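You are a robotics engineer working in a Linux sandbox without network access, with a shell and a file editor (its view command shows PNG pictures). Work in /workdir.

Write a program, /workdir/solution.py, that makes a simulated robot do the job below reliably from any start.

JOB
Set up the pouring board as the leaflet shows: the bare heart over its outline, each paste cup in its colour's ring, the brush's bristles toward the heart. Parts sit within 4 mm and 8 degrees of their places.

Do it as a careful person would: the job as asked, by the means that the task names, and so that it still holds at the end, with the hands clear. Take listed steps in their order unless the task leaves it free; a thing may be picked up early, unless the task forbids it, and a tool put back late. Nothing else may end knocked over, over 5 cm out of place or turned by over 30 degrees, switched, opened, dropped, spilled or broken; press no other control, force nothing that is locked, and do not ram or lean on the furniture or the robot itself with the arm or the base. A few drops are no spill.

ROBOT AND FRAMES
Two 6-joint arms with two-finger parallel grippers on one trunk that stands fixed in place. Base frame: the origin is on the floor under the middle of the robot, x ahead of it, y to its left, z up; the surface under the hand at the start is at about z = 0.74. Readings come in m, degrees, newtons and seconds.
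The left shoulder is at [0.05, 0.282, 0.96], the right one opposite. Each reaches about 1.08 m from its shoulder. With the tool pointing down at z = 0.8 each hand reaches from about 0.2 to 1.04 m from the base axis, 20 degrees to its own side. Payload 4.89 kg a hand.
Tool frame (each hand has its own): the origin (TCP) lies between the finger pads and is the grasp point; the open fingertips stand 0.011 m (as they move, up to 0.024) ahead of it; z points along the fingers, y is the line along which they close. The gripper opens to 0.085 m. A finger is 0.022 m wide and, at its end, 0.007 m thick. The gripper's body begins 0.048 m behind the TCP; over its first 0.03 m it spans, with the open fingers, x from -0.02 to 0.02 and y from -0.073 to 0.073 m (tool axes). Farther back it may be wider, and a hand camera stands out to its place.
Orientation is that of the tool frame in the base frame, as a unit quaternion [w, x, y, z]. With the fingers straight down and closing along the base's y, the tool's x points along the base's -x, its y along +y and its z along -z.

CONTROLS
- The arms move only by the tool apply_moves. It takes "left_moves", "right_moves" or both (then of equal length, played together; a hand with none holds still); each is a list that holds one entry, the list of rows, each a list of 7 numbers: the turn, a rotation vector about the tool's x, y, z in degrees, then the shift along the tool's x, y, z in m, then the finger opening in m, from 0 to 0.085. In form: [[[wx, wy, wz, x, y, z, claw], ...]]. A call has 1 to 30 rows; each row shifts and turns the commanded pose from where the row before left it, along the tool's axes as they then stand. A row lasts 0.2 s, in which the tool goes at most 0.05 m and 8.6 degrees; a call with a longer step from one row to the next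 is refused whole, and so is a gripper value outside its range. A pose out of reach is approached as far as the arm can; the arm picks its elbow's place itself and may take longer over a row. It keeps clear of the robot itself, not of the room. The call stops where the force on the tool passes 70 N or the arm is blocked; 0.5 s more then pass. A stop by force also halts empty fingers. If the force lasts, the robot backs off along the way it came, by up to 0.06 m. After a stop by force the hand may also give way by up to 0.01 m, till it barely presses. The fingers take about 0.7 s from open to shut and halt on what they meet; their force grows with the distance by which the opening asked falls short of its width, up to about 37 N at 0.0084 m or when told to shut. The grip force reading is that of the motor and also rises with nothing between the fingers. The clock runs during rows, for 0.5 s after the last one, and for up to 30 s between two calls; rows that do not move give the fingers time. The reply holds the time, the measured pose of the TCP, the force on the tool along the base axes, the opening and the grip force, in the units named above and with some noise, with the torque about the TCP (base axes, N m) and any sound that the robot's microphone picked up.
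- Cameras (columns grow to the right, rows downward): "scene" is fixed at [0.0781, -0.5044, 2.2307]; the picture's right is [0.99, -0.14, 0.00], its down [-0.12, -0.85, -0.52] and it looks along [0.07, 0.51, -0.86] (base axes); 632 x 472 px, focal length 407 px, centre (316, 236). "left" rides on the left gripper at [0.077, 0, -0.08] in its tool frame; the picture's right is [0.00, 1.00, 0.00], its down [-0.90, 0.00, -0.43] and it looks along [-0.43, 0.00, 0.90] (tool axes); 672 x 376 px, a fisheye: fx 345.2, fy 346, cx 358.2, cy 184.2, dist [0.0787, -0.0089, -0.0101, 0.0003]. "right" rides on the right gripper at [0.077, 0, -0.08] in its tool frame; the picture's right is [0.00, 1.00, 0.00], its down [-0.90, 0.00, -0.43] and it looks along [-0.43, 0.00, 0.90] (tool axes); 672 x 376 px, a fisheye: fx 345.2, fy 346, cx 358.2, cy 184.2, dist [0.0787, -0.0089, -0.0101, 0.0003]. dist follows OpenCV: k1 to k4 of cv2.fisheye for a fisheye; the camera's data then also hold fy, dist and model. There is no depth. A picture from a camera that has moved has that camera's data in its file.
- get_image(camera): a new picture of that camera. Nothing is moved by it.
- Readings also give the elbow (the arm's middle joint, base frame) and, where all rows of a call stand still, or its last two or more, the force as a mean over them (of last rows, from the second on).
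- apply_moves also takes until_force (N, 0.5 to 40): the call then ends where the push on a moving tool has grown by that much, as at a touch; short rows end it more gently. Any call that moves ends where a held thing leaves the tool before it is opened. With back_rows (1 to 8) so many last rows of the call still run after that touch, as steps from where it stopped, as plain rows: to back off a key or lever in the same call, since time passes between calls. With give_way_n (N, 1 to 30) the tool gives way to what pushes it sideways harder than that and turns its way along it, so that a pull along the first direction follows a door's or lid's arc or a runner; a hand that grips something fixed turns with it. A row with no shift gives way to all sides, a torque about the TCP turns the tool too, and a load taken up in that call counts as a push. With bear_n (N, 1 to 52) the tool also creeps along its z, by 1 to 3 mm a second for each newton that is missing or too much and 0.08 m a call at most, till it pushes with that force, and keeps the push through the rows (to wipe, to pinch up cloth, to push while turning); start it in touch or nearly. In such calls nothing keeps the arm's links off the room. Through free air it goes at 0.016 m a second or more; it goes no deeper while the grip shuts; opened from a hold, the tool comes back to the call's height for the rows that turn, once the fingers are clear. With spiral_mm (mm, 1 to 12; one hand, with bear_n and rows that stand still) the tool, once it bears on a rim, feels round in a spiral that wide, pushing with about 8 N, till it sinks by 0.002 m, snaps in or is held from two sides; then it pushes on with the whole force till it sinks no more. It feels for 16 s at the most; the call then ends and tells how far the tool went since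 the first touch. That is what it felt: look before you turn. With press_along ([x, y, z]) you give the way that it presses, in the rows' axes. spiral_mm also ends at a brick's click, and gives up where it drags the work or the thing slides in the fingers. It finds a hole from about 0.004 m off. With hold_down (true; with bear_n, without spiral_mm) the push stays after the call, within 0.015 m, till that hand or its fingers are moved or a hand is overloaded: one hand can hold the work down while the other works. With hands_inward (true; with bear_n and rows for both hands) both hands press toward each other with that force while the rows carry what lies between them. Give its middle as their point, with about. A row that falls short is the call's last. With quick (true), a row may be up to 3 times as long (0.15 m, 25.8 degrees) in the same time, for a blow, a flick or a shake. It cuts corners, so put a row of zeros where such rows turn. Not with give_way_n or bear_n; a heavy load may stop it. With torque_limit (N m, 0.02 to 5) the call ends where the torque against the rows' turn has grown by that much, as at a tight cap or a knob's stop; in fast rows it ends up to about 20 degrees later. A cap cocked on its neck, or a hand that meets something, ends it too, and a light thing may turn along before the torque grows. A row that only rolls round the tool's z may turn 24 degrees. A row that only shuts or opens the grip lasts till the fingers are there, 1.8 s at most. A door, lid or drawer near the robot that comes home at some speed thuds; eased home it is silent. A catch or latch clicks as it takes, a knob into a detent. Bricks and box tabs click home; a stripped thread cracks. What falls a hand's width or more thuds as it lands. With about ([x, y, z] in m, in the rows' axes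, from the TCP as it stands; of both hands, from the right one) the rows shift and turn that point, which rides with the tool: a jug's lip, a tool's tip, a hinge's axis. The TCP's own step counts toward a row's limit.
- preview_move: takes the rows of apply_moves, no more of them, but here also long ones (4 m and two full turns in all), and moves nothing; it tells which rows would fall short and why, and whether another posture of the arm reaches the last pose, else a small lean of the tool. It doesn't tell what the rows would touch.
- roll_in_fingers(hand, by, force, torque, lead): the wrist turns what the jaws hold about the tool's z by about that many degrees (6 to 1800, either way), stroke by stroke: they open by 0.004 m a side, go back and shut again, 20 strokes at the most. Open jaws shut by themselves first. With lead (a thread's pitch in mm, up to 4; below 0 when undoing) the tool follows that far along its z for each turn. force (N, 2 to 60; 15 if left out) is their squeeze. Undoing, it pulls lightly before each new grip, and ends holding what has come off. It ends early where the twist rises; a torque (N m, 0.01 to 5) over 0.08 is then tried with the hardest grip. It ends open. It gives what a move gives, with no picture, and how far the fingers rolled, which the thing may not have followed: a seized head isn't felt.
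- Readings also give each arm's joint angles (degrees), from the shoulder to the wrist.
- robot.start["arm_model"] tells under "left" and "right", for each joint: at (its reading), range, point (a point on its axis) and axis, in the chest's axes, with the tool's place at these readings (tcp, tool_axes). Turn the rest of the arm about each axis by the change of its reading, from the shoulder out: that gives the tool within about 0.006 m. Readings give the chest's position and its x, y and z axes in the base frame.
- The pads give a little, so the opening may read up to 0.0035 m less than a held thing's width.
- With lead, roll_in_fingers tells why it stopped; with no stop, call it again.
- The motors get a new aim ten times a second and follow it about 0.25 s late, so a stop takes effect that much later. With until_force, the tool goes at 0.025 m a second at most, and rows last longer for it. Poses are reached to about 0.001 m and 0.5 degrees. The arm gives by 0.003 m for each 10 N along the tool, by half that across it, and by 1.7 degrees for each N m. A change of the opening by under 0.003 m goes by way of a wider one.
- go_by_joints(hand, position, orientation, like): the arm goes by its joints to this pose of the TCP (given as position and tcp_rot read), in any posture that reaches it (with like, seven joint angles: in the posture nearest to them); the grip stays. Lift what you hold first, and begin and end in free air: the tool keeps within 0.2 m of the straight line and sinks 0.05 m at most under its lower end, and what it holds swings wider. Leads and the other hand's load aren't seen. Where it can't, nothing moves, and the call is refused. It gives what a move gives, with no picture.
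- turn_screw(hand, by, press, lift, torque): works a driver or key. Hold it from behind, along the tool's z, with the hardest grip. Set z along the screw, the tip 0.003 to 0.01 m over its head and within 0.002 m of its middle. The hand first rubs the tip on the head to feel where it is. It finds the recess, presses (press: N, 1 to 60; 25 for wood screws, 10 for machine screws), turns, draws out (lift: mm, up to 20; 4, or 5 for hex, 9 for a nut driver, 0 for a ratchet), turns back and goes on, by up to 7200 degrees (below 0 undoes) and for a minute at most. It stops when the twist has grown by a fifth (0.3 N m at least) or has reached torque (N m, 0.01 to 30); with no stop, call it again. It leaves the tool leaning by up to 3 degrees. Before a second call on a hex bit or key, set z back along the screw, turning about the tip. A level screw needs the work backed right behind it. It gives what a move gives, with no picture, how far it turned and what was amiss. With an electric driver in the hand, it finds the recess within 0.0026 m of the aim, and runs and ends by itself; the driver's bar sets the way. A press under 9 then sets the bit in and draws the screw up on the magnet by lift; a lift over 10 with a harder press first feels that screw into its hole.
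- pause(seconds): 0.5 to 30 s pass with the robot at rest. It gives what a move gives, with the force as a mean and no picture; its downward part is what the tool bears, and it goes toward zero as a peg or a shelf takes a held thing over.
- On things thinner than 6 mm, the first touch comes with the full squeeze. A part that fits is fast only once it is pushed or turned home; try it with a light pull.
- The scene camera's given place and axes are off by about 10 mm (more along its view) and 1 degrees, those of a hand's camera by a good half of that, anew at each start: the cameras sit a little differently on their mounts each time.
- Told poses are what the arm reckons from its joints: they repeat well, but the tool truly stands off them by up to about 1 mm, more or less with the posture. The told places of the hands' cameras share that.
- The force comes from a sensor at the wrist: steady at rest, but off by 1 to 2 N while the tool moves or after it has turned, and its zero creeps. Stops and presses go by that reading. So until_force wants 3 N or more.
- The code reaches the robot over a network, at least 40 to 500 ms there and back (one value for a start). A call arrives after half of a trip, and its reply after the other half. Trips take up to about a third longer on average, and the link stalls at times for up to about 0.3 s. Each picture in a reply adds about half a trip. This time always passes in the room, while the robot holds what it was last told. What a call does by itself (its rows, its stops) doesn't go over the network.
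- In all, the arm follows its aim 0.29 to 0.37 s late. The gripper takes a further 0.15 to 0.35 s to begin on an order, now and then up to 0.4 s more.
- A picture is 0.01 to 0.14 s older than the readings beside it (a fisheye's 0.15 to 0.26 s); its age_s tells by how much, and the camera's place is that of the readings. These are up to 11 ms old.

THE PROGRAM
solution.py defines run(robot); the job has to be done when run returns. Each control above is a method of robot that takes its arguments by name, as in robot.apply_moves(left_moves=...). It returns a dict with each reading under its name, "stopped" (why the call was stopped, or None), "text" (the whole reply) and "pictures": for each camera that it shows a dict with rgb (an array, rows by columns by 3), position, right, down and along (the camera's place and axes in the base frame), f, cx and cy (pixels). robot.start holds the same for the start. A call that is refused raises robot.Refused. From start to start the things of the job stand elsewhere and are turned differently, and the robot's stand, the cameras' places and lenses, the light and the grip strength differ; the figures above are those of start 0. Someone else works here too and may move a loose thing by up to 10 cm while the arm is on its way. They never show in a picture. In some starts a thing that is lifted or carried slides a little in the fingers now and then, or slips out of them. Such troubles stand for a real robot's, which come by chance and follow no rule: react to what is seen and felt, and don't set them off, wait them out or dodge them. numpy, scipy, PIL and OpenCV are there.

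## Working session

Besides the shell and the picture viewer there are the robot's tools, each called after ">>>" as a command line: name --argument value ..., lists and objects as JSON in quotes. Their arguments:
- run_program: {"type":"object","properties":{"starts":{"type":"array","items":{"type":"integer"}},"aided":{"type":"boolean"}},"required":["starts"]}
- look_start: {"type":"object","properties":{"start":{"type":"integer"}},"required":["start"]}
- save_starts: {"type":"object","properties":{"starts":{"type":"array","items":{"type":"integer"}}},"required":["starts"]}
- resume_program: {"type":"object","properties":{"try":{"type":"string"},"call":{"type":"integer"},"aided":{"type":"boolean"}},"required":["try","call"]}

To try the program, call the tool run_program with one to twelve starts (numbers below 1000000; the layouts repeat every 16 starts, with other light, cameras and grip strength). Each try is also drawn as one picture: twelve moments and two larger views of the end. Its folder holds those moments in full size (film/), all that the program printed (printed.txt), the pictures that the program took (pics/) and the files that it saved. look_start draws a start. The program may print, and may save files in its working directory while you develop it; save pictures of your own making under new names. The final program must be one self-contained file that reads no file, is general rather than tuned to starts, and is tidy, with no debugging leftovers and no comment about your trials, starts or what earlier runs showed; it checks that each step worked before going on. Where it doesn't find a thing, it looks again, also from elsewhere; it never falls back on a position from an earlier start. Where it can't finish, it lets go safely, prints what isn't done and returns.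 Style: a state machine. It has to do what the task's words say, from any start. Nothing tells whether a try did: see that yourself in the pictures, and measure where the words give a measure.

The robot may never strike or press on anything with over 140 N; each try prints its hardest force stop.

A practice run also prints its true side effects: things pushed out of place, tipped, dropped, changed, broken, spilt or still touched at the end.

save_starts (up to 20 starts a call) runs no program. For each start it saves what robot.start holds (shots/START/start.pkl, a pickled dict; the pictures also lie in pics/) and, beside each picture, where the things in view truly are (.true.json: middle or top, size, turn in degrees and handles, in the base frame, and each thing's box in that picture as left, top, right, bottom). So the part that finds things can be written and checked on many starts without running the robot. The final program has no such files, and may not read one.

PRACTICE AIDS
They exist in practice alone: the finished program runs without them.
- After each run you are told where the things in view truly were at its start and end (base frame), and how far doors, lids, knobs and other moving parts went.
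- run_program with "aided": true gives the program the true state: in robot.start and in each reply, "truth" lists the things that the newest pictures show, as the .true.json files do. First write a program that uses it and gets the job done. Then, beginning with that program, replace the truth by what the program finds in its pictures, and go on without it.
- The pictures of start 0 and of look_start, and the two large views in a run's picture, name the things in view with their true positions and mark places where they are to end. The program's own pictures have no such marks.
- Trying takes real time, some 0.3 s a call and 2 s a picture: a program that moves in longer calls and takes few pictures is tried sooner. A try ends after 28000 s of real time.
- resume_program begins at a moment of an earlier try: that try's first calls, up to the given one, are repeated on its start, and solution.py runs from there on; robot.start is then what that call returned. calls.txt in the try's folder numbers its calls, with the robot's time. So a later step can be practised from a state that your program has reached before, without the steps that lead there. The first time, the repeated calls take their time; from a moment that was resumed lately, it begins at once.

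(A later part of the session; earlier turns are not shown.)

>>> run_program --starts '[73,76,77,83,88,90,91,92,94,95,100,101]' --aided true

```text
start 73: the program ran to its end; ended at 733 s after 372 calls; force stops 0; side effects: none; picture: runs/017_start73/film.png
truly, at the start (base frame, m): pouring board middle [0.775, 0.16, 0.761], turned -90.0 degrees; small riser cup middle [0.577, 0.111, 0.76], turned -171.0 degrees; small riser cup middle [0.559, -0.031, 0.76], turned 158.0 degrees; small riser cup middle [0.583, -0.154, 0.76], turned -95.0 degrees; small riser cup middle [0.904, -0.102, 0.76], turned 125.0 degrees; bare plywood heart middle [0.82, 0.47, 0.775], turned -80.0 degrees; red paste cup middle [0.787, -0.117, 0.768], turned -126.0 degrees; gold paste cup middle [0.703, -0.184, 0.768], turned -180.0 degrees; silver paste cup middle [1.078, -0.159, 0.768], turned -143.0 degrees; alcohol dropper middle [0.812, -0.206, 0.789], turned -20.0 degrees; dabbing brush middle [0.52, 0.366, 0.768], turned -78.0 degrees; upright stir stick middle [0.569, 0.29, 0.809], turned -78.0 degrees; brush holder middle [0.537, 0.349, 0.76], turned -78.0 degrees; purple heart paperweight middle [0.673, -0.405, 0.748], turned -80.0 degrees; pink mailer left inner wall middle [0.695, -0.499, 0.741], turned to -0.0 degrees (shut 90.0, open 0.0); pink mailer left front ear middle [0.616, -0.573, 0.741], turned to -0.0 degrees (shut 90.0, open 0.0)
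truly, at the end (base frame, m): pouring board middle [0.775, 0.16, 0.761], turned -90.0 degrees; small riser cup middle [0.747, 0.205, 0.774], turned -156.0 degrees; small riser cup middle [0.745, 0.266, 0.774], turned -172.0 degrees; small riser cup middle [0.812, 0.192, 0.774], turned 139.0 degrees; bare plywood heart middle [0.761, 0.235, 0.797], turned -90.0 degrees; red paste cup middle [0.85, 0.098, 0.782], turned -155.0 degrees; gold paste cup middle [0.85, 0.027, 0.782], turned -165.0 degrees; silver paste cup middle [0.779, 0.099, 0.782], turned -113.0 degrees; alcohol dropper middle [0.778, 0.029, 0.803], turned -5.0 degrees; dabbing brush middle [0.677, 0.09, 0.77], turned -90.0 degrees; upright stir stick middle [0.721, 0.026, 0.811], turned -90.0 degrees; pink mailer left front ear middle [0.616, -0.573, 0.741], turned to -0.0 degrees (shut 90.0, open 0.0); brush holder middle [0.537, 0.349, 0.76], turned -78.0 degrees; pink mailer front wall middle [0.615, -0.68, 0.741], turned to 0.0 degrees (shut 90.0, open 0.0); pink mailer left wall top middle [0.695, -0.53, 0.741], turned to -0.0 degrees (shut 90.0, open 0.0); purple heart paperweight middle [0.673, -0.405, 0.748], turned -80.0 degrees
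truly, parts that move: pink mailer left inner wall turns from 90 (shut) to 0 (open) degrees: -0 at the start, -0 to -0 on the way, -0 at the end; pink mailer left front ear turns from 90 (shut) to 0 (open) degrees: -0 at the start, -0 to -0 on the way, -0 at the end; pink mailer front wall turns from 90 (shut) to 0 (open) degrees: 0 at the start, 0 to 0 on the way, 0 at the end; pink mailer left wall top turns from 90 (shut) to 0 (open) degrees: -0 at the start, -0 to -0 on the way, -0 at the end; pink mailer left outer wall turns from 90 (shut) to 0 (open) degrees: -0 at the start, -0 to -0 on the way, -0 at the end
The pouring board is set up.

start 76: the program ran to its end; ended at 678 s after 334 calls; force stops 0; side effects: none; picture: runs/017_start76/film.png
truly, at the start (base frame, m): pouring board middle [0.648, 0.15, 0.761], turned 15.0 degrees; small riser cup middle [0.926, 0.015, 0.76], turned -19.0 degrees; small riser cup middle [0.896, -0.099, 0.76], turned -154.0 degrees; small riser cup middle [0.89, 0.292, 0.76], turned 101.0 degrees; small riser cup middle [0.903, 0.193, 0.76], turned -64.0 degrees; bare plywood heart middle [0.853, 0.431, 0.775], turned -92.0 degrees; red paste cup middle [0.895, -0.206, 0.768], turned 108.0 degrees; gold paste cup middle [0.737, -0.06, 0.768], turned -179.0 degrees; silver paste cup middle [0.719, -0.199, 0.768], turned -55.0 degrees; alcohol dropper middle [1.051, -0.173, 0.789], turned -22.0 degrees; dabbing brush middle [0.614, 0.437, 0.768], turned -121.0 degrees; upright stir stick middle [0.598, 0.349, 0.809], turned -121.0 degrees; brush holder middle [0.614, 0.414, 0.76], turned -121.0 degrees; purple heart paperweight middle [0.723, -0.405, 0.748], turned -80.0 degrees; board rest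 middle [0.859, 0.43, 0.756], turned -100.0 degrees; pendant box middle [0.845, -0.405, 0.748], turned -97.0 degrees
truly, at the end (base frame, m): pouring board middle [0.648, 0.15, 0.761], turned 15.0 degrees; small riser cup middle [0.614, 0.108, 0.774], turned -19.0 degrees; small riser cup middle [0.525, 0.154, 0.774], turned -122.0 degrees; small riser cup middle [0.554, 0.093, 0.774], turned 71.0 degrees; small riser cup middle [0.609, 0.178, 0.774], turned -61.0 degrees; bare plywood heart middle [0.58, 0.119, 0.797], turned 16.0 degrees; red paste cup middle [0.688, 0.24, 0.782], turned 137.0 degrees; gold paste cup middle [0.755, 0.258, 0.782], turned -148.0 degrees; silver paste cup middle [0.707, 0.169, 0.782], turned -25.0 degrees; alcohol dropper middle [0.775, 0.189, 0.803], turned 9.0 degrees; dabbing brush middle [0.74, 0.074, 0.77], turned 15.0 degrees; upright stir stick middle [0.792, 0.132, 0.811], turned -165.0 degrees; brush holder middle [0.614, 0.414, 0.76], turned -121.0 degrees; pink mailer left front ear middle [0.666, -0.573, 0.741], turned to -0.0 degrees (shut 90.0, open 0.0); pink mailer front wall middle [0.665, -0.68, 0.741], turned to 0.0 degrees (shut 90.0, open 0.0)
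truly, parts that move: pink mailer left front ear turns from 90 (shut) to 0 (open) degrees: -0 at the start, -0 to -0 on the way, -0 at the end; pink mailer front wall turns from 90 (shut) to 0 (open) degrees: 0 at the start, 0 to 0 on the way, 0 at the end; pink mailer left inner wall turns from 90 (shut) to 0 (open) degrees: -0 at the start, -0 to -0 on the way, -0 at the end; pink mailer left outer wall turns from 90 (shut) to 0 (open) degrees: -0 at the start, -0 to -0 on the way, -0 at the end; pink mailer left wall top turns from 90 (shut) to 0 (open) degrees: -0 at the start, -0 to -0 on the way, -0 at the end
The pouring board is set up.

start 77: the program ran to its end; ended at 725 s after 335 calls; force stops 0; side effects: none; picture: runs/017_start77/film.png
truly, at the start (base frame, m): pouring board middle [0.742, 0.108, 0.761], turned -92.0 degrees; small riser cup middle [0.487, 0.117, 0.76], turned -80.0 degrees; small riser cup middle [0.63, -0.191, 0.76], turned -10.0 degrees; small riser cup middle [0.938, -0.215, 0.76], turned 6.0 degrees; small riser cup middle [0.752, -0.137, 0.76], turned 82.0 degrees; bare plywood heart middle [0.785, 0.393, 0.775], turned -91.0 degrees; red paste cup middle [0.764, -0.233, 0.768], turned 111.0 degrees; gold paste cup middle [0.571, -0.111, 0.768], turned 102.0 degrees; silver paste cup middle [0.624, -0.287, 0.768], turned 10.0 degrees; alcohol dropper middle [0.455, -0.156, 0.789], turned -101.0 degrees; dabbing brush middle [0.529, 0.43, 0.768], turned -91.0 degrees; upright stir stick middle [0.559, 0.346, 0.809], turned -91.0 degrees; purple heart paperweight middle [0.623, -0.455, 0.748], turned -80.0 degrees; pendant box middle [0.745, -0.455, 0.748], turned -97.0 degrees; pink mailer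 left inner wall middle [0.645, -0.549, 0.741], turned to -0.0 degrees (shut 90.0, open 0.0); brush holder middle [0.541, 0.41, 0.76], turned -91.0 degrees
truly, at the end (base frame, m): pouring board middle [0.742, 0.108, 0.761], turned -92.0 degrees; small riser cup middle [0.713, 0.153, 0.774], turned -66.0 degrees; small riser cup middle [0.716, 0.215, 0.774], turned 16.0 degrees; small riser cup middle [0.779, 0.137, 0.774], turned 93.0 degrees; bare plywood heart middle [0.73, 0.183, 0.797], turned -92.0 degrees; red paste cup middle [0.815, 0.042, 0.782], turned 124.0 degrees; gold paste cup middle [0.812, -0.027, 0.782], turned 99.0 degrees; silver paste cup middle [0.742, 0.045, 0.782], turned 37.0 degrees; alcohol dropper middle [0.739, -0.024, 0.803], turned -89.0 degrees; dabbing brush middle [0.642, 0.041, 0.77], turned -92.0 degrees; upright stir stick middle [0.68, -0.025, 0.811], turned -92.0 degrees; brush holder middle [0.542, 0.41, 0.76], turned -91.0 degrees; pink mailer left front ear middle [0.566, -0.623, 0.741], turned to -0.0 degrees (shut 90.0, open 0.0); purple heart paperweight middle [0.623, -0.455, 0.748], turned -80.0 degrees; pink mailer left inner wall middle [0.645, -0.549, 0.741], turned to -0.0 degrees (shut 90.0, open 0.0); pink mailer left wall top middle [0.645, -0.58, 0.741], turned to -0.0 degrees (shut 90.0, open 0.0)
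truly, parts that move: pink mailer left inner wall turns from 90 (shut) to 0 (open) degrees: -0 at the start, -0 to -0 on the way, -0 at the end; pink mailer left front ear turns from 90 (shut) to 0 (open) degrees: -0 at the start, -0 to -0 on the way, -0 at the end; pink mailer left wall top turns from 90 (shut) to 0 (open) degrees: -0 at the start, -0 to -0 on the way, -0 at the end; pink mailer left outer wall turns from 90 (shut) to 0 (open) degrees: -0 at the start, -0 to -0 on the way, -0 at the end
The pouring board is set up.

start 83: the program ran to its end; ended at 365 s after 154 calls; force stops 0; side effects: none; picture: runs/017_start83/film.png
truly, at the start (base frame, m): pouring board middle [0.46, 0.214, 0.761], turned 164.0 degrees; small riser cup middle [0.512, -0.172, 0.76], turned 77.0 degrees; small riser cup middle [0.5, -0.017, 0.76], turned -79.0 degrees; small riser cup middle [0.903, -0.066, 0.76], turned 113.0 degrees; small riser cup middle [0.791, -0.059, 0.76], turned -142.0 degrees; bare plywood heart middle [0.664, 0.535, 0.775], turned -87.0 degrees; red paste cup middle [0.652, -0.016, 0.768], turned -108.0 degrees; gold paste cup middle [0.599, -0.119, 0.768], turned -167.0 degrees; silver paste cup middle [0.759, -0.148, 0.768], turned -69.0 degrees; alcohol dropper middle [0.683, -0.178, 0.789], turned -167.0 degrees; dabbing brush middle [0.506, 0.509, 0.768], turned -98.0 degrees; upright stir stick middle [0.525, 0.421, 0.809], turned -98.0 degrees; brush holder middle [0.516, 0.487, 0.76], turned -98.0 degrees; pendant box middle [0.645, -0.355, 0.748], turned -97.0 degrees; purple heart paperweight middle [0.523, -0.355, 0.748], turned -80.0 degrees; board rest middle [0.669, 0.536, 0.756], turned -95.0 degrees
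truly, at the end (base frame, m): pouring board middle [0.46, 0.214, 0.761], turned 164.0 degrees; small riser cup middle [0.565, 0.146, 0.774], turned 91.0 degrees; small riser cup middle [0.48, 0.171, 0.774], turned -66.0 degrees; small riser cup middle [0.57, 0.214, 0.774], turned 142.0 degrees; small riser cup middle [0.707, 0.106, 0.76], turned -63.0 degrees; bare plywood heart middle [0.664, 0.535, 0.775], turned -87.0 degrees; red paste cup middle [0.652, -0.016, 0.768], turned -108.0 degrees; gold paste cup middle [0.599, -0.119, 0.768], turned -167.0 degrees; silver paste cup middle [0.759, -0.148, 0.768], turned -69.0 degrees; alcohol dropper middle [0.683, -0.178, 0.789], turned -167.0 degrees; dabbing brush middle [0.506, 0.509, 0.768], turned -98.0 degrees; upright stir stick middle [0.525, 0.421, 0.809], turned -98.0 degrees; pink mailer left front ear middle [0.466, -0.523, 0.741], turned to -0.0 degrees (shut 90.0, open 0.0); brush holder middle [0.516, 0.487, 0.76], turned -98.0 degrees; pink mailer front wall middle [0.465, -0.63, 0.741], turned to 0.0 degrees (shut 90.0, open 0.0); pink mailer left outer wall middle [0.545, -0.513, 0.741], turned to -0.0 degrees (shut 90.0, open 0.0)
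truly, parts that move: pink mailer left front ear turns from 90 (shut) to 0 (open) degrees: -0 at the start, -0 to -0 on the way, -0 at the end; pink mailer front wall turns from 90 (shut) to 0 (open) degrees: 0 at the start, 0 to 0 on the way, 0 at the end; pink mailer left outer wall turns from 90 (shut) to 0 (open) degrees: -0 at the start, -0 to -0 on the way, -0 at the end; pink mailer left wall top turns from 90 (shut) to 0 (open) degrees: -0 at the start, -0 to -0 on the way, -0 at the end; pink mailer left inner wall turns from 90 (shut) to 0 (open) degrees: -0 at the start, -0 to -0 on the way, -0 at the end
APPROACH: the riser cup 1 is not where it was
CARRY: the right arm stopped in row 14 (right hand): the held thing left the tool; the commanded pose is now the measured one
No way is left to move the riser cup 2.
Not done: riser cup 2, heart, silver paste cup, gold paste cup, red paste cup, dropper, brush, stir stick

start 88: the program ran to its end; ended at 735 s after 359 calls; force stops 0; side effects: none; picture: runs/017_start88/film.png
truly, at the start (base frame, m): pouring board middle [0.706, 0.167, 0.761], turned -91.0 degrees; small riser cup middle [0.513, 0.176, 0.76], turned 166.0 degrees; small riser cup middle [0.508, -0.152, 0.76], turned -6.0 degrees; small riser cup middle [0.75, -0.076, 0.76], turned 89.0 degrees; small riser cup middle [0.704, -0.192, 0.76], turned -91.0 degrees; bare plywood heart middle [0.757, 0.484, 0.775], turned -83.0 degrees; red paste cup middle [0.787, -0.161, 0.768], turned 61.0 degrees; gold paste cup middle [0.596, -0.177, 0.768], turned -56.0 degrees; silver paste cup middle [0.512, 0.043, 0.768], turned 14.0 degrees; alcohol dropper middle [0.928, -0.115, 0.789], turned -67.0 degrees; dabbing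 brush middle [0.471, 0.395, 0.768], turned -76.0 degrees; upright stir stick middle [0.522, 0.321, 0.809], turned -76.0 degrees; brush holder middle [0.489, 0.379, 0.76], turned -76.0 degrees; purple heart paperweight middle [0.573, -0.405, 0.748], turned -80.0 degrees; pendant box middle [0.695, -0.405, 0.748], turned -97.0 degrees; pink mailer left inner wall middle [0.595, -0.499, 0.741], turned to -0.0 degrees (shut 90.0, open 0.0)
truly, at the end (base frame, m): pouring board middle [0.706, 0.167, 0.761], turned -91.0 degrees; small riser cup middle [0.677, 0.211, 0.774], turned 167.0 degrees; small riser cup middle [0.679, 0.272, 0.774], turned 38.0 degrees; small riser cup middle [0.744, 0.199, 0.774], turned 118.0 degrees; small riser cup middle [0.747, 0.286, 0.774], turned -63.0 degrees; bare plywood heart middle [0.695, 0.242, 0.797], turned -91.0 degrees; red paste cup middle [0.781, 0.103, 0.782], turned 75.0 degrees; gold paste cup middle [0.778, 0.032, 0.782], turned -42.0 degrees; silver paste cup middle [0.708, 0.104, 0.782], turned 28.0 degrees; alcohol dropper middle [0.707, 0.034, 0.803], turned -83.0 degrees; dabbing brush middle [0.607, 0.098, 0.77], turned -91.0 degrees; upright stir stick middle [0.648, 0.033, 0.811], turned -91.0 degrees; pink mailer left front ear middle [0.516, -0.573, 0.741], turned to -0.0 degrees (shut 90.0, open 0.0); brush holder middle [0.489, 0.379, 0.76], turned -76.0 degrees; pink mailer left wall top middle [0.595, -0.53, 0.741], turned to -0.0 degrees (shut 90.0, open 0.0); pink mailer left inner wall middle [0.595, -0.499, 0.741], turned to -0.0 degrees (shut 90.0, open 0.0)
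truly, parts that move: pink mailer left inner wall turns from 90 (shut) to 0 (open) degrees: -0 at the start, -0 to -0 on the way, -0 at the end; pink mailer left front ear turns from 90 (shut) to 0 (open) degrees: -0 at the start, -0 to -0 on the way, -0 at the end; pink mailer left wall top turns from 90 (shut) to 0 (open) degrees: -0 at the start, -0 to -0 on the way, -0 at the end; pink mailer left outer wall turns from 90 (shut) to 0 (open) degrees: -0 at the start, -0 to -0 on the way, -0 at the end
The pouring board is set up.

start 90: the program ran to its end; ended at 834 s after 348 calls; force stops 0; side effects: none; picture: runs/017_start90/film.png
truly, at the start (base frame, m): pouring board middle [0.725, 0.06, 0.761], turned -90.0 degrees; small riser cup middle [0.533, -0.028, 0.76], turned -155.0 degrees; small riser cup middle [0.559, -0.195, 0.76], turned -102.0 degrees; small riser cup middle [0.677, -0.278, 0.76], turned 79.0 degrees; small riser cup middle [1.019, -0.28, 0.76], turned 141.0 degrees; bare plywood heart middle [0.827, 0.386, 0.775], turned -71.0 degrees; red paste cup middle [0.796, -0.174, 0.768], turned 51.0 degrees; gold paste cup middle [0.582, -0.338, 0.768], turned -74.0 degrees; silver paste cup middle [0.69, -0.163, 0.768], turned 121.0 degrees; alcohol dropper middle [0.759, -0.269, 0.789], turned 5.0 degrees; dabbing brush middle [0.597, 0.39, 0.768], turned -85.0 degrees; upright stir stick middle [0.637, 0.309, 0.809], turned -85.0 degrees; purple heart paperweight middle [0.623, -0.505, 0.748], turned -80.0 degrees; pendant box middle [0.745, -0.505, 0.748], turned -97.0 degrees; pink mailer left inner wall middle [0.645, -0.599, 0.741], turned to -0.0 degrees (shut 90.0, open 0.0); pink mailer left wall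 top middle [0.645, -0.63, 0.741], turned to -0.0 degrees (shut 90.0, open 0.0)
truly, at the end (base frame, m): pouring board middle [0.725, 0.06, 0.761], turned -90.0 degrees; small riser cup middle [0.695, 0.105, 0.774], turned -154.0 degrees; small riser cup middle [0.762, 0.091, 0.774], turned -74.0 degrees; small riser cup middle [0.695, 0.167, 0.774], turned 108.0 degrees; bare plywood heart middle [0.712, 0.135, 0.797], turned -90.0 degrees; red paste cup middle [0.8, -0.001, 0.782], turned 67.0 degrees; gold paste cup middle [0.8, -0.072, 0.782], turned -59.0 degrees; silver paste cup middle [0.728, -0.001, 0.782], turned 137.0 degrees; alcohol dropper middle [0.728, -0.072, 0.803], turned 20.0 degrees; dabbing brush middle [0.628, -0.01, 0.77], turned -90.0 degrees; upright stir stick middle [0.67, -0.074, 0.811], turned -89.0 degrees; purple heart paperweight middle [0.623, -0.505, 0.748], turned -80.0 degrees; pink mailer left front ear middle [0.566, -0.673, 0.741], turned to -0.0 degrees (shut 90.0, open 0.0); pink mailer left inner wall middle [0.645, -0.599, 0.741], turned to -0.0 degrees (shut 90.0, open 0.0); brush holder middle [0.612, 0.371, 0.76], turned -85.0 degrees; puzzle piece middle [0.625, 0.665, 0.752], turned -71.0 degrees
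truly, parts that move: pink mailer left inner wall turns from 90 (shut) to 0 (open) degrees: -0 at the start, -0 to -0 on the way, -0 at the end; pink mailer left wall top turns from 90 (shut) to 0 (open) degrees: -0 at the start, -0 to -0 on the way, -0 at the end; pink mailer left front ear turns from 90 (shut) to 0 (open) degrees: -0 at the start, -0 to -0 on the way, -0 at the end; pink mailer left outer wall turns from 90 (shut) to 0 (open) degrees: -0 at the start, -0 to -0 on the way, -0 at the end; pink mailer left back ear turns from 90 (shut) to 0 (open) degrees: 0 at the start, 0 to 0 on the way, 0 at the end
APPROACH: the riser cup 1 is not where it was
The pouring board is set up.

start 91: the program ran to its end; ended at 829 s after 323 calls; force stops 0; side effects: none; picture: runs/017_start91/film.png
truly, at the start (base frame, m): pouring board middle [0.705, 0.163, 0.761], turned -178.0 degrees; small riser cup middle [0.581, -0.02, 0.76], turned 1.0 degrees; small riser cup middle [0.612, -0.2, 0.76], turned 113.0 degrees; small riser cup middle [0.76, -0.173, 0.76], turned -106.0 degrees; small riser cup middle [0.86, -0.049, 0.76], turned 124.0 degrees; bare plywood heart middle [0.81, 0.404, 0.775], turned -82.0 degrees; red paste cup middle [0.855, -0.27, 0.768], turned 135.0 degrees; gold paste cup middle [0.771, -0.043, 0.768], turned -62.0 degrees; silver paste cup middle [0.95, -0.232, 0.768], turned 175.0 degrees; alcohol dropper middle [0.678, -0.053, 0.789], turned 20.0 degrees; dabbing brush middle [0.629, 0.403, 0.768], turned -81.0 degrees; upright stir stick middle [0.674, 0.325, 0.809], turned -81.0 degrees; brush holder middle [0.645, 0.386, 0.76], turned -81.0 degrees; purple heart paperweight middle [0.673, -0.455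, 0.748], turned -80.0 degrees; pendant box middle [0.795, -0.455, 0.748], turned -97.0 degrees; pink mailer left inner wall middle [0.695, -0.549, 0.741], turned to -0.0 degrees (shut 90.0, open 0.0)
truly, at the end (base frame, m): pouring board middle [0.705, 0.163, 0.761], turned -178.0 degrees; small riser cup middle [0.737, 0.128, 0.774], turned 18.0 degrees; small riser cup middle [0.748, 0.195, 0.774], turned -73.0 degrees; small riser cup middle [0.825, 0.131, 0.774], turned 142.0 degrees; bare plywood heart middle [0.778, 0.179, 0.797], turned -178.0 degrees; red paste cup middle [0.646, 0.086, 0.782], turned 167.0 degrees; gold paste cup middle [0.576, 0.083, 0.782], turned -46.0 degrees; silver paste cup middle [0.643, 0.158, 0.782], turned -153.0 degrees; alcohol dropper middle [0.573, 0.156, 0.803], turned 37.0 degrees; dabbing brush middle [0.634, 0.259, 0.77], turned -178.0 degrees; upright stir stick middle [0.569, 0.213, 0.811], turned -178.0 degrees; pink mailer left front ear middle [0.616, -0.623, 0.741], turned to -0.0 degrees (shut 90.0, open 0.0); brush holder middle [0.647, 0.386, 0.76], turned -82.0 degrees; purple heart paperweight middle [0.673, -0.455, 0.748], turned -80.0 degrees; pink mailer left inner wall middle [0.695, -0.549, 0.741], turned to -0.0 degrees (shut 90.0, open 0.0); pink mailer left wall top middle [0.695, -0.58, 0.741], turned to -0.0 degrees (shut 90.0, open 0.0)
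truly, parts that move: pink mailer left inner wall turns from 90 (shut) to 0 (open) degrees: -0 at the start, -0 to -0 on the way, -0 at the end; pink mailer left front ear turns from 90 (shut) to 0 (open) degrees: -0 at the start, -0 to -0 on the way, -0 at the end; pink mailer left wall top turns from 90 (shut) to 0 (open) degrees: -0 at the start, -0 to -0 on the way, -0 at the end; pink mailer front wall turns from 90 (shut) to 0 (open) degrees: 0 at the start, 0 to 0 on the way, 0 at the end; pink mailer left outer wall turns from 90 (shut) to 0 (open) degrees: -0 at the start, -0 to -0 on the way, -0 at the end
The pouring board is set up.

start 92: the program ran to its end; ended at 884 s after 408 calls; force stops 0; side effects: none; picture: runs/017_start92/film.png
truly, at the start (base frame, m): pouring board middle [0.648, 0.15, 0.761], turned 15.0 degrees; small riser cup middle [0.926, 0.015, 0.76], turned -19.0 degrees; small riser cup middle [0.896, -0.099, 0.76], turned -154.0 degrees; small riser cup middle [0.89, 0.292, 0.76], turned 101.0 degrees; small riser cup middle [0.903, 0.193, 0.76], turned -64.0 degrees; bare plywood heart middle [0.853, 0.431, 0.775], turned -92.0 degrees; red paste cup middle [0.895, -0.206, 0.768], turned 108.0 degrees; gold paste cup middle [0.737, -0.06, 0.768], turned -179.0 degrees; silver paste cup middle [0.719, -0.199, 0.768], turned -55.0 degrees; alcohol dropper middle [1.051, -0.173, 0.789], turned -22.0 degrees; dabbing brush middle [0.614, 0.437, 0.768], turned -121.0 degrees; upright stir stick middle [0.598, 0.349, 0.809], turned -121.0 degrees; brush holder middle [0.614, 0.414, 0.76], turned -121.0 degrees; purple heart paperweight middle [0.723, -0.405, 0.748], turned -80.0 degrees; board rest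 middle [0.859, 0.43, 0.756], turned -100.0 degrees; pendant box middle [0.845, -0.405, 0.748], turned -97.0 degrees
truly, at the end (base frame, m): pouring board middle [0.648, 0.15, 0.761], turned 15.0 degrees; small riser cup middle [0.615, 0.11, 0.774], turned -33.0 degrees; small riser cup middle [0.524, 0.153, 0.774], turned -122.0 degrees; small riser cup middle [0.555, 0.093, 0.774], turned 71.0 degrees; bare plywood heart middle [0.579, 0.119, 0.797], turned 16.0 degrees; red paste cup middle [0.688, 0.239, 0.782], turned 138.0 degrees; gold paste cup middle [0.756, 0.257, 0.782], turned -148.0 degrees; silver paste cup middle [0.707, 0.169, 0.782], turned -24.0 degrees; alcohol dropper middle [0.775, 0.188, 0.803], turned 9.0 degrees; dabbing brush middle [0.742, 0.075, 0.77], turned 16.0 degrees; upright stir stick middle [0.792, 0.133, 0.811], turned -164.0 degrees; brush holder middle [0.614, 0.414, 0.76], turned -121.0 degrees; pink mailer left front ear middle [0.666, -0.573, 0.741], turned to -0.0 degrees (shut 90.0, open 0.0); pink mailer front wall middle [0.665, -0.68, 0.741], turned to 0.0 degrees (shut 90.0, open 0.0)
truly, parts that move: pink mailer left front ear turns from 90 (shut) to 0 (open) degrees: -0 at the start, -0 to -0 on the way, -0 at the end; pink mailer front wall turns from 90 (shut) to 0 (open) degrees: 0 at the start, 0 to 0 on the way, 0 at the end; pink mailer left inner wall turns from 90 (shut) to 0 (open) degrees: -0 at the start, -0 to -0 on the way, -0 at the end; pink mailer left wall top turns from 90 (shut) to 0 (open) degrees: -0 at the start, -0 to -0 on the way, -0 at the end; pink mailer left outer wall turns from 90 (shut) to 0 (open) degrees: -0 at the start, -0 to -0 on the way, -0 at the end; pink mailer left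 lid wing turns from 90 (shut) to 0 (open) degrees: 0 at the start, 0 to 0 on the way, 0 at the end
AIM: the right arm has no clear way
The pouring board is set up.

start 94: the program ran to its end; ended at 679 s after 341 calls; force stops 0; side effects: none; picture: runs/017_start94/film.png
truly, at the start (base frame, m): pouring board middle [0.582, 0.099, 0.761], turned -3.0 degrees; small riser cup middle [0.659, -0.35, 0.76], turned -178.0 degrees; small riser cup middle [0.705, -0.242, 0.76], turned -6.0 degrees; small riser cup middle [0.474, -0.304, 0.76], turned 23.0 degrees; small riser cup middle [0.813, -0.276, 0.76], turned 79.0 degrees; bare plywood heart middle [0.714, 0.354, 0.775], turned -84.0 degrees; red paste cup middle [0.577, -0.129, 0.768], turned -20.0 degrees; gold paste cup middle [0.47, -0.212, 0.768], turned -11.0 degrees; silver paste cup middle [0.733, -0.325, 0.768], turned -85.0 degrees; alcohol dropper middle [0.768, -0.204, 0.789], turned 178.0 degrees; dabbing brush middle [0.472, 0.375, 0.768], turned -87.0 degrees; upright stir stick middle [0.509, 0.293, 0.809], turned -87.0 degrees; purple heart paperweight middle [0.573, -0.505, 0.748], turned -80.0 degrees; pendant box middle [0.695, -0.505, 0.748], turned -97.0 degrees; pink mailer left inner wall middle [0.595, -0.599, 0.741], turned to -0.0 degrees (shut 90.0, open 0.0); pink mailer left wall top middle [0.595, -0.63, 0.741], turned to -0.0 degrees (shut 90.0, open 0.0)
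truly, at the end (base frame, m): pouring board middle [0.582, 0.099, 0.761], turned -3.0 degrees; small riser cup middle [0.466, 0.142, 0.774], turned -138.0 degrees; small riser cup middle [0.536, 0.072, 0.774], turned 24.0 degrees; small riser cup middle [0.473, 0.076, 0.774], turned 65.0 degrees; small riser cup middle [0.552, 0.137, 0.774], turned 120.0 degrees; bare plywood heart middle [0.505, 0.089, 0.797], turned -3.0 degrees; red paste cup middle [0.648, 0.169, 0.782], turned 8.0 degrees; gold paste cup middle [0.718, 0.165, 0.782], turned 31.0 degrees; silver paste cup middle [0.643, 0.098, 0.782], turned -59.0 degrees; alcohol dropper middle [0.714, 0.094, 0.803], turned -156.0 degrees; dabbing brush middle [0.644, -0.004, 0.77], turned -3.0 degrees; upright stir stick middle [0.712, 0.035, 0.811], turned 177.0 degrees; purple heart paperweight middle [0.573, -0.505, 0.748], turned -80.0 degrees; brush holder middle [0.486, 0.355, 0.76], turned -87.0 degrees; pink mailer left front ear middle [0.516, -0.673, 0.741], turned to -0.0 degrees (shut 90.0, open 0.0); pink mailer left inner wall middle [0.595, -0.599, 0.741], turned to -0.0 degrees (shut 90.0, open 0.0)
truly, parts that move: pink mailer left inner wall turns from 90 (shut) to 0 (open) degrees: -0 at the start, -0 to -0 on the way, -0 at the end; pink mailer left wall top turns from 90 (shut) to 0 (open) degrees: -0 at the start, -0 to -0 on the way, -0 at the end; pink mailer left front ear turns from 90 (shut) to 0 (open) degrees: -0 at the start, -0 to -0 on the way, -0 at the end; pink mailer left outer wall turns from 90 (shut) to 0 (open) degrees: -0 at the start, -0 to -0 on the way, -0 at the end; pink mailer left lid wing turns from 90 (shut) to 0 (open) degrees: 0 at the start, 0 to 0 on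 the way, 0 at the end; pink mailer left back ear turns from 90 (shut) to 0 (open) degrees: 0 at the start, 0 to 0 on the way, 0 at the end; pink mailer front wall turns from 90 (shut) to 0 (open) degrees: 0 at the start, 0 to 0 on the way, 0 at the end
APPROACH: the riser cup 1 is not where it was
The pouring board is set up.

start 95: the program ran to its end; ended at 816 s after 379 calls; force stops 0; side effects: none; picture: runs/017_start95/film.png
truly, at the start (base frame, m): pouring board middle [0.849, 0.114, 0.761], turned -91.0 degrees; small riser cup middle [0.6, -0.044, 0.76], turned -11.0 degrees; small riser cup middle [0.912, -0.231, 0.76], turned -43.0 degrees; small riser cup middle [0.655, -0.23, 0.76], turned 167.0 degrees; small riser cup middle [0.958, -0.145, 0.76], turned 113.0 degrees; bare plywood heart middle [0.879, 0.418, 0.775], turned -81.0 degrees; red paste cup middle [1.083, -0.195, 0.768], turned 119.0 degrees; gold paste cup middle [0.768, -0.156, 0.768], turned 154.0 degrees; silver paste cup middle [0.856, -0.139, 0.768], turned 108.0 degrees; alcohol dropper middle [0.753, -0.231, 0.789], turned -66.0 degrees; dabbing brush middle [0.606, 0.316, 0.768], turned -72.0 degrees; upright stir stick middle [0.663, 0.246, 0.809], turned -72.0 degrees; brush holder middle [0.624, 0.301, 0.76], turned -72.0 degrees; purple heart paperweight middle [0.723, -0.455, 0.748], turned -80.0 degrees; board rest middle [0.884, 0.419, 0.756], turned -89.0 degrees
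truly, at the end (base frame, m): pouring board middle [0.849, 0.114, 0.761], turned -91.0 degrees; small riser cup middle [0.819, 0.158, 0.774], turned -1.0 degrees; small riser cup middle [0.82, 0.221, 0.774], turned -14.0 degrees; small riser cup middle [0.887, 0.232, 0.774], turned -166.0 degrees; small riser cup middle [0.886, 0.146, 0.774], turned 126.0 degrees; bare plywood heart middle [0.836, 0.19, 0.797], turned -92.0 degrees; red paste cup middle [0.923, 0.052, 0.782], turned -122.0 degrees; gold paste cup middle [0.923, -0.018, 0.782], turned 153.0 degrees; silver paste cup middle [0.851, 0.051, 0.782], turned 122.0 degrees; alcohol dropper middle [0.85, -0.019, 0.803], turned -52.0 degrees; dabbing brush middle [0.75, 0.045, 0.77], turned -91.0 degrees; upright stir stick middle [0.792, -0.02, 0.811], turned -91.0 degrees; pink mailer left front ear middle [0.666, -0.623, 0.741], turned to -0.0 degrees (shut 90.0, open 0.0)
truly, parts that move: pink mailer left front ear turns from 90 (shut) to 0 (open) degrees: -0 at the start, -0 to -0 on the way, -0 at the end; pink mailer left inner wall turns from 90 (shut) to 0 (open) degrees: -0 at the start, -0 to -0 on the way, -0 at the end; pink mailer left back ear turns from 90 (shut) to 0 (open) degrees: 0 at the start, 0 to 0 on the way, 0 at the end; pink mailer left wall top turns from 90 (shut) to 0 (open) degrees: -0 at the start, -0 to -0 on the way, -0 at the end; pink mailer left outer wall turns from 90 (shut) to 0 (open) degrees: -0 at the start, -0 to -0 on the way, -0 at the end
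APPROACH: the riser cup 1 is not where it was
The pouring board is set up.

start 100: the program ran to its end; ended at 856 s after 353 calls; force stops 0; side effects: none; picture: runs/017_start100/film.png
truly, at the start (base frame, m): pouring board middle [0.797, 0.061, 0.761], turned -87.0 degrees; small riser cup middle [0.623, -0.316, 0.76], turned 54.0 degrees; small riser cup middle [0.505, -0.125, 0.76], turned 128.0 degrees; small riser cup middle [1.059, -0.3, 0.76], turned -29.0 degrees; small riser cup middle [0.838, -0.242, 0.76], turned -105.0 degrees; bare plywood heart middle [0.823, 0.366, 0.775], turned -81.0 degrees; red paste cup middle [0.708, -0.2, 0.768], turned 176.0 degrees; gold paste cup middle [0.582, -0.034, 0.768], turned 143.0 degrees; silver paste cup middle [0.603, 0.154, 0.768], turned -67.0 degrees; alcohol dropper middle [0.705, -0.274, 0.789], turned 86.0 degrees; dabbing brush middle [0.535, 0.343, 0.768], turned -65.0 degrees; upright stir stick middle [0.6, 0.28, 0.809], turned -65.0 degrees; purple heart paperweight middle [0.673, -0.505, 0.748], turned -80.0 degrees; brush holder middle [0.555, 0.33, 0.76], turned -65.0 degrees; pendant box middle [0.795, -0.505, 0.748], turned -97.0 degrees; pink mailer left inner wall middle [0.695, -0.599, 0.741], turned to -0.0 degrees (shut 90.0, open 0.0)
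truly, at the end (base frame, m): pouring board middle [0.797, 0.061, 0.761], turned -87.0 degrees; small riser cup middle [0.761, 0.165, 0.774], turned 133.0 degrees; small riser cup middle [0.764, 0.104, 0.774], turned 146.0 degrees; small riser cup middle [0.831, 0.095, 0.774], turned -88.0 degrees; bare plywood heart middle [0.778, 0.137, 0.797], turned -87.0 degrees; red paste cup middle [0.876, 0.004, 0.782], turned -164.0 degrees; gold paste cup middle [0.879, -0.067, 0.782], turned 131.0 degrees; silver paste cup middle [0.803, -0.001, 0.782], turned -79.0 degrees; alcohol dropper middle [0.808, -0.07, 0.803], turned 104.0 degrees; dabbing brush middle [0.703, -0.015, 0.77], turned -87.0 degrees; upright stir stick middle [0.75, -0.076, 0.811], turned -86.0 degrees; brush holder middle [0.555, 0.33, 0.76], turned -65.0 degrees; pink mailer left front ear middle [0.616, -0.673, 0.741], turned to -0.0 degrees (shut 90.0, open 0.0); purple heart paperweight middle [0.673, -0.505, 0.748], turned -80.0 degrees; pink mailer left inner wall middle [0.695, -0.599, 0.741], turned to -0.0 degrees (shut 90.0, open 0.0); puzzle piece middle [0.675, 0.665, 0.752], turned -71.0 degrees
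truly, parts that move: pink mailer left inner wall turns from 90 (shut) to 0 (open) degrees: -0 at the start, -0 to -0 on the way, -0 at the end; pink mailer left front ear turns from 90 (shut) to 0 (open) degrees: -0 at the start, -0 to -0 on the way, -0 at the end; pink mailer left outer wall turns from 90 (shut) to 0 (open) degrees: -0 at the start, -0 to -0 on the way, -0 at the end; pink mailer left wall top turns from 90 (shut) to 0 (open) degrees: -0 at the start, -0 to -0 on the way, -0 at the end; pink mailer left lid wing turns from 90 (shut) to 0 (open) degrees: 0 at the start, 0 to 0 on the way, 0 at the end; pink mailer left back ear turns from 90 (shut) to 0 (open) degrees: 0 at the start, 0 to 0 on the way, 0 at the end
The pouring board is set up.

start 101: the program ran to its end; ended at 735 s after 332 calls; force stops 0; side effects: none; picture: runs/017_start101/film.png
truly, at the start (base frame, m): pouring board middle [0.641, 0.212, 0.761], turned -93.0 degrees; small riser cup middle [0.452, 0.303, 0.76], turned 11.0 degrees; small riser cup middle [0.378, -0.05, 0.76], turned -131.0 degrees; small riser cup middle [0.886, -0.069, 0.76], turned 27.0 degrees; small riser cup middle [0.772, -0.192, 0.76], turned -154.0 degrees; bare plywood heart middle [0.664, 0.503, 0.775], turned -87.0 degrees; red paste cup middle [0.753, -0.071, 0.768], turned 45.0 degrees; gold paste cup middle [0.512, -0.106, 0.768], turned -120.0 degrees; silver paste cup middle [0.41, 0.097, 0.768], turned -50.0 degrees; alcohol dropper middle [0.906, -0.15, 0.789], turned -28.0 degrees; dabbing brush middle [0.513, 0.518, 0.768], turned -88.0 degrees; upright stir stick middle [0.547, 0.435, 0.809], turned -88.0 degrees; pendant box middle [0.645, -0.355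, 0.748], turned -97.0 degrees; purple heart paperweight middle [0.523, -0.355, 0.748], turned -80.0 degrees; pink mailer left inner wall middle [0.545, -0.449, 0.741], turned to -0.0 degrees (shut 90.0, open 0.0); pink mailer left back ear middle [0.624, -0.523, 0.741], turned to 0.0 degrees (shut 90.0, open 0.0)
truly, at the end (base frame, m): pouring board middle [0.641, 0.212, 0.761], turned -93.0 degrees; small riser cup middle [0.617, 0.32, 0.774], turned 8.0 degrees; small riser cup middle [0.614, 0.256, 0.774], turned -57.0 degrees; bare plywood heart middle [0.633, 0.288, 0.797], turned -93.0 degrees; red paste cup middle [0.713, 0.146, 0.782], turned 57.0 degrees; gold paste cup middle [0.71, 0.076, 0.782], turned -93.0 degrees; silver paste cup middle [0.64, 0.151, 0.782], turned -39.0 degrees; alcohol dropper middle [0.637, 0.08, 0.803], turned -31.0 degrees; dabbing brush middle [0.541, 0.147, 0.77], turned -93.0 degrees; upright stir stick middle [0.579, 0.08, 0.811], turned -93.0 degrees; pink mailer left front ear middle [0.466, -0.523, 0.741], turned to -0.0 degrees (shut 90.0, open 0.0); brush holder middle [0.527, 0.498, 0.76], turned -88.0 degrees; pink mailer front wall middle [0.465, -0.63, 0.741], turned to 0.0 degrees (shut 90.0, open 0.0); pink mailer left outer wall middle [0.545, -0.513, 0.741], turned to -0.0 degrees (shut 90.0, open 0.0); pink mailer left wall top middle [0.545, -0.48, 0.741], turned to -0.0 degrees (shut 90.0, open 0.0); pink mailer left inner wall middle [0.545, -0.449, 0.741], turned to -0.0 degrees (shut 90.0, open 0.0)
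truly, parts that move: pink mailer left inner wall turns from 90 (shut) to 0 (open) degrees: -0 at the start, -0 to -0 on the way, -0 at the end; pink mailer left back ear turns from 90 (shut) to 0 (open) degrees: 0 at the start, 0 to 0 on the way, 0 at the end; pink mailer left front ear turns from 90 (shut) to 0 (open) degrees: -0 at the start, -0 to -0 on the way, -0 at the end; pink mailer front wall turns from 90 (shut) to 0 (open) degrees: 0 at the start, 0 to 0 on the way, 0 at the end; pink mailer left outer wall turns from 90 (shut) to 0 (open) degrees: -0 at the start, -0 to -0 on the way, -0 at the end; pink mailer left wall top turns from 90 (shut) to 0 (open) degrees: -0 at the start, -0 to -0 on the way, -0 at the end; pink mailer left lid wing turns from 90 (shut) to 0 (open) degrees: 0 at the start, 0 to 0 on the way, 0 at the end
The pouring board is set up.
```

```bash
cd /workdir/dev; python score.py '017*'; ls ../runs | tail -15; wc -l ../src/*
```

```text
017_start100 ok  ris 0.6 0.5 1.3 1.3 | plyw 2.7/0° | silv 0.3 | gold 0.2 | red  1.3 | drop 1.3 | dabb 1.0/0° | stir 2.5/t2
017_start101 ok  ris 0.7 0.8 0.8 0.4 | plyw 1.1/0° | silv 1.3 | gold 1.0 | red  0.4 | drop 0.1 | dabb 1.5/0° | stir 3.1/t3
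017_start73 ok  ris 0.0 0.0 1.0 0.0 | plyw 1.0/0° | silv 1.4 | gold 1.0 | red  0.0 | drop 1.0 | dabb 0.0/0° | stir 2.2/t1
017_start76 ok  ris 0.9 1.8 0.5 0.6 | plyw 1.5/1° | silv 0.1 | gold 1.8 | red  1.6 | drop 2.0 | dabb 1.1/0° | stir 2.5/t2
017_start77 ok  ris 0.3 0.6 1.1 1.3 | plyw 1.7/0° | silv 1.3 | gold 0.6 | red  1.4 | drop 1.4 | dabb 0.6/0° | stir 3.9/t4
017_start83 BAD ris 0.4 61.5 0.9 0.6 | plyw 353.3/109° | silv 520.3 | gold 412.9 | red  323.7 | drop 551.4 | dabb 201.0/98° | stir 212.4/t2
017_start88 ok  ris 0.5 0.5 1.1 0.8 | plyw 0.7/0° | silv 1.0 | gold 1.8 | red  1.3 | drop 1.0 | dabb 0.8/0° | stir 3.1/t4
017_start90 ok  ris 1.0 1.0 0.0 0.0 | plyw 0.0/0° | silv 1.0 | gold 0.0 | red  1.0 | drop 0.0 | dabb 1.0/0° | stir 2.0/t2
017_start91 ok  ris 0.3 0.5 0.9 0.9 | plyw 1.6/0° | silv 0.2 | gold 0.5 | red  0.4 | drop 0.6 | dabb 2.4/0° | stir 2.2/t2
017_start92 ok  ris 1.7 0.8 2.0 0.6 | plyw 1.0/1° | silv 0.1 | gold 0.4 | red  0.7 | drop 1.0 | dabb 1.9/1° | stir 3.0/t2
017_start94 ok  ris 0.7 0.8 0.9 1.1 | plyw 1.7/0° | silv 1.3 | gold 2.0 | red  1.7 | drop 1.1 | dabb 3.1/0° | stir 2.4/t2
017_start95 ok  ris 0.5 0.6 1.1 0.8 | plyw 1.5/-1° | silv 1.0 | gold 1.8 | red  1.3 | drop 1.0 | dabb 0.8/0° | stir 3.0/t3
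015_start71
015_start72
016_start67
017_start100
017_start101
017_start73
017_start76
017_start77
017_start83
017_start88
017_start90
017_start91
017_start92
017_start94
017_start95
   34 ../src/00_head.py
   83 ../src/10_geometry.py
  153 ../src/20_arm.py
   87 ../src/30_view.py
  302 ../src/35_edges.py
  432 ../src/40_things.py
  153 ../src/45_scene.py
   75 ../src/55_hand.py
  135 ../src/60_plan.py
  335 ../src/70_job.py
 1789 total
```

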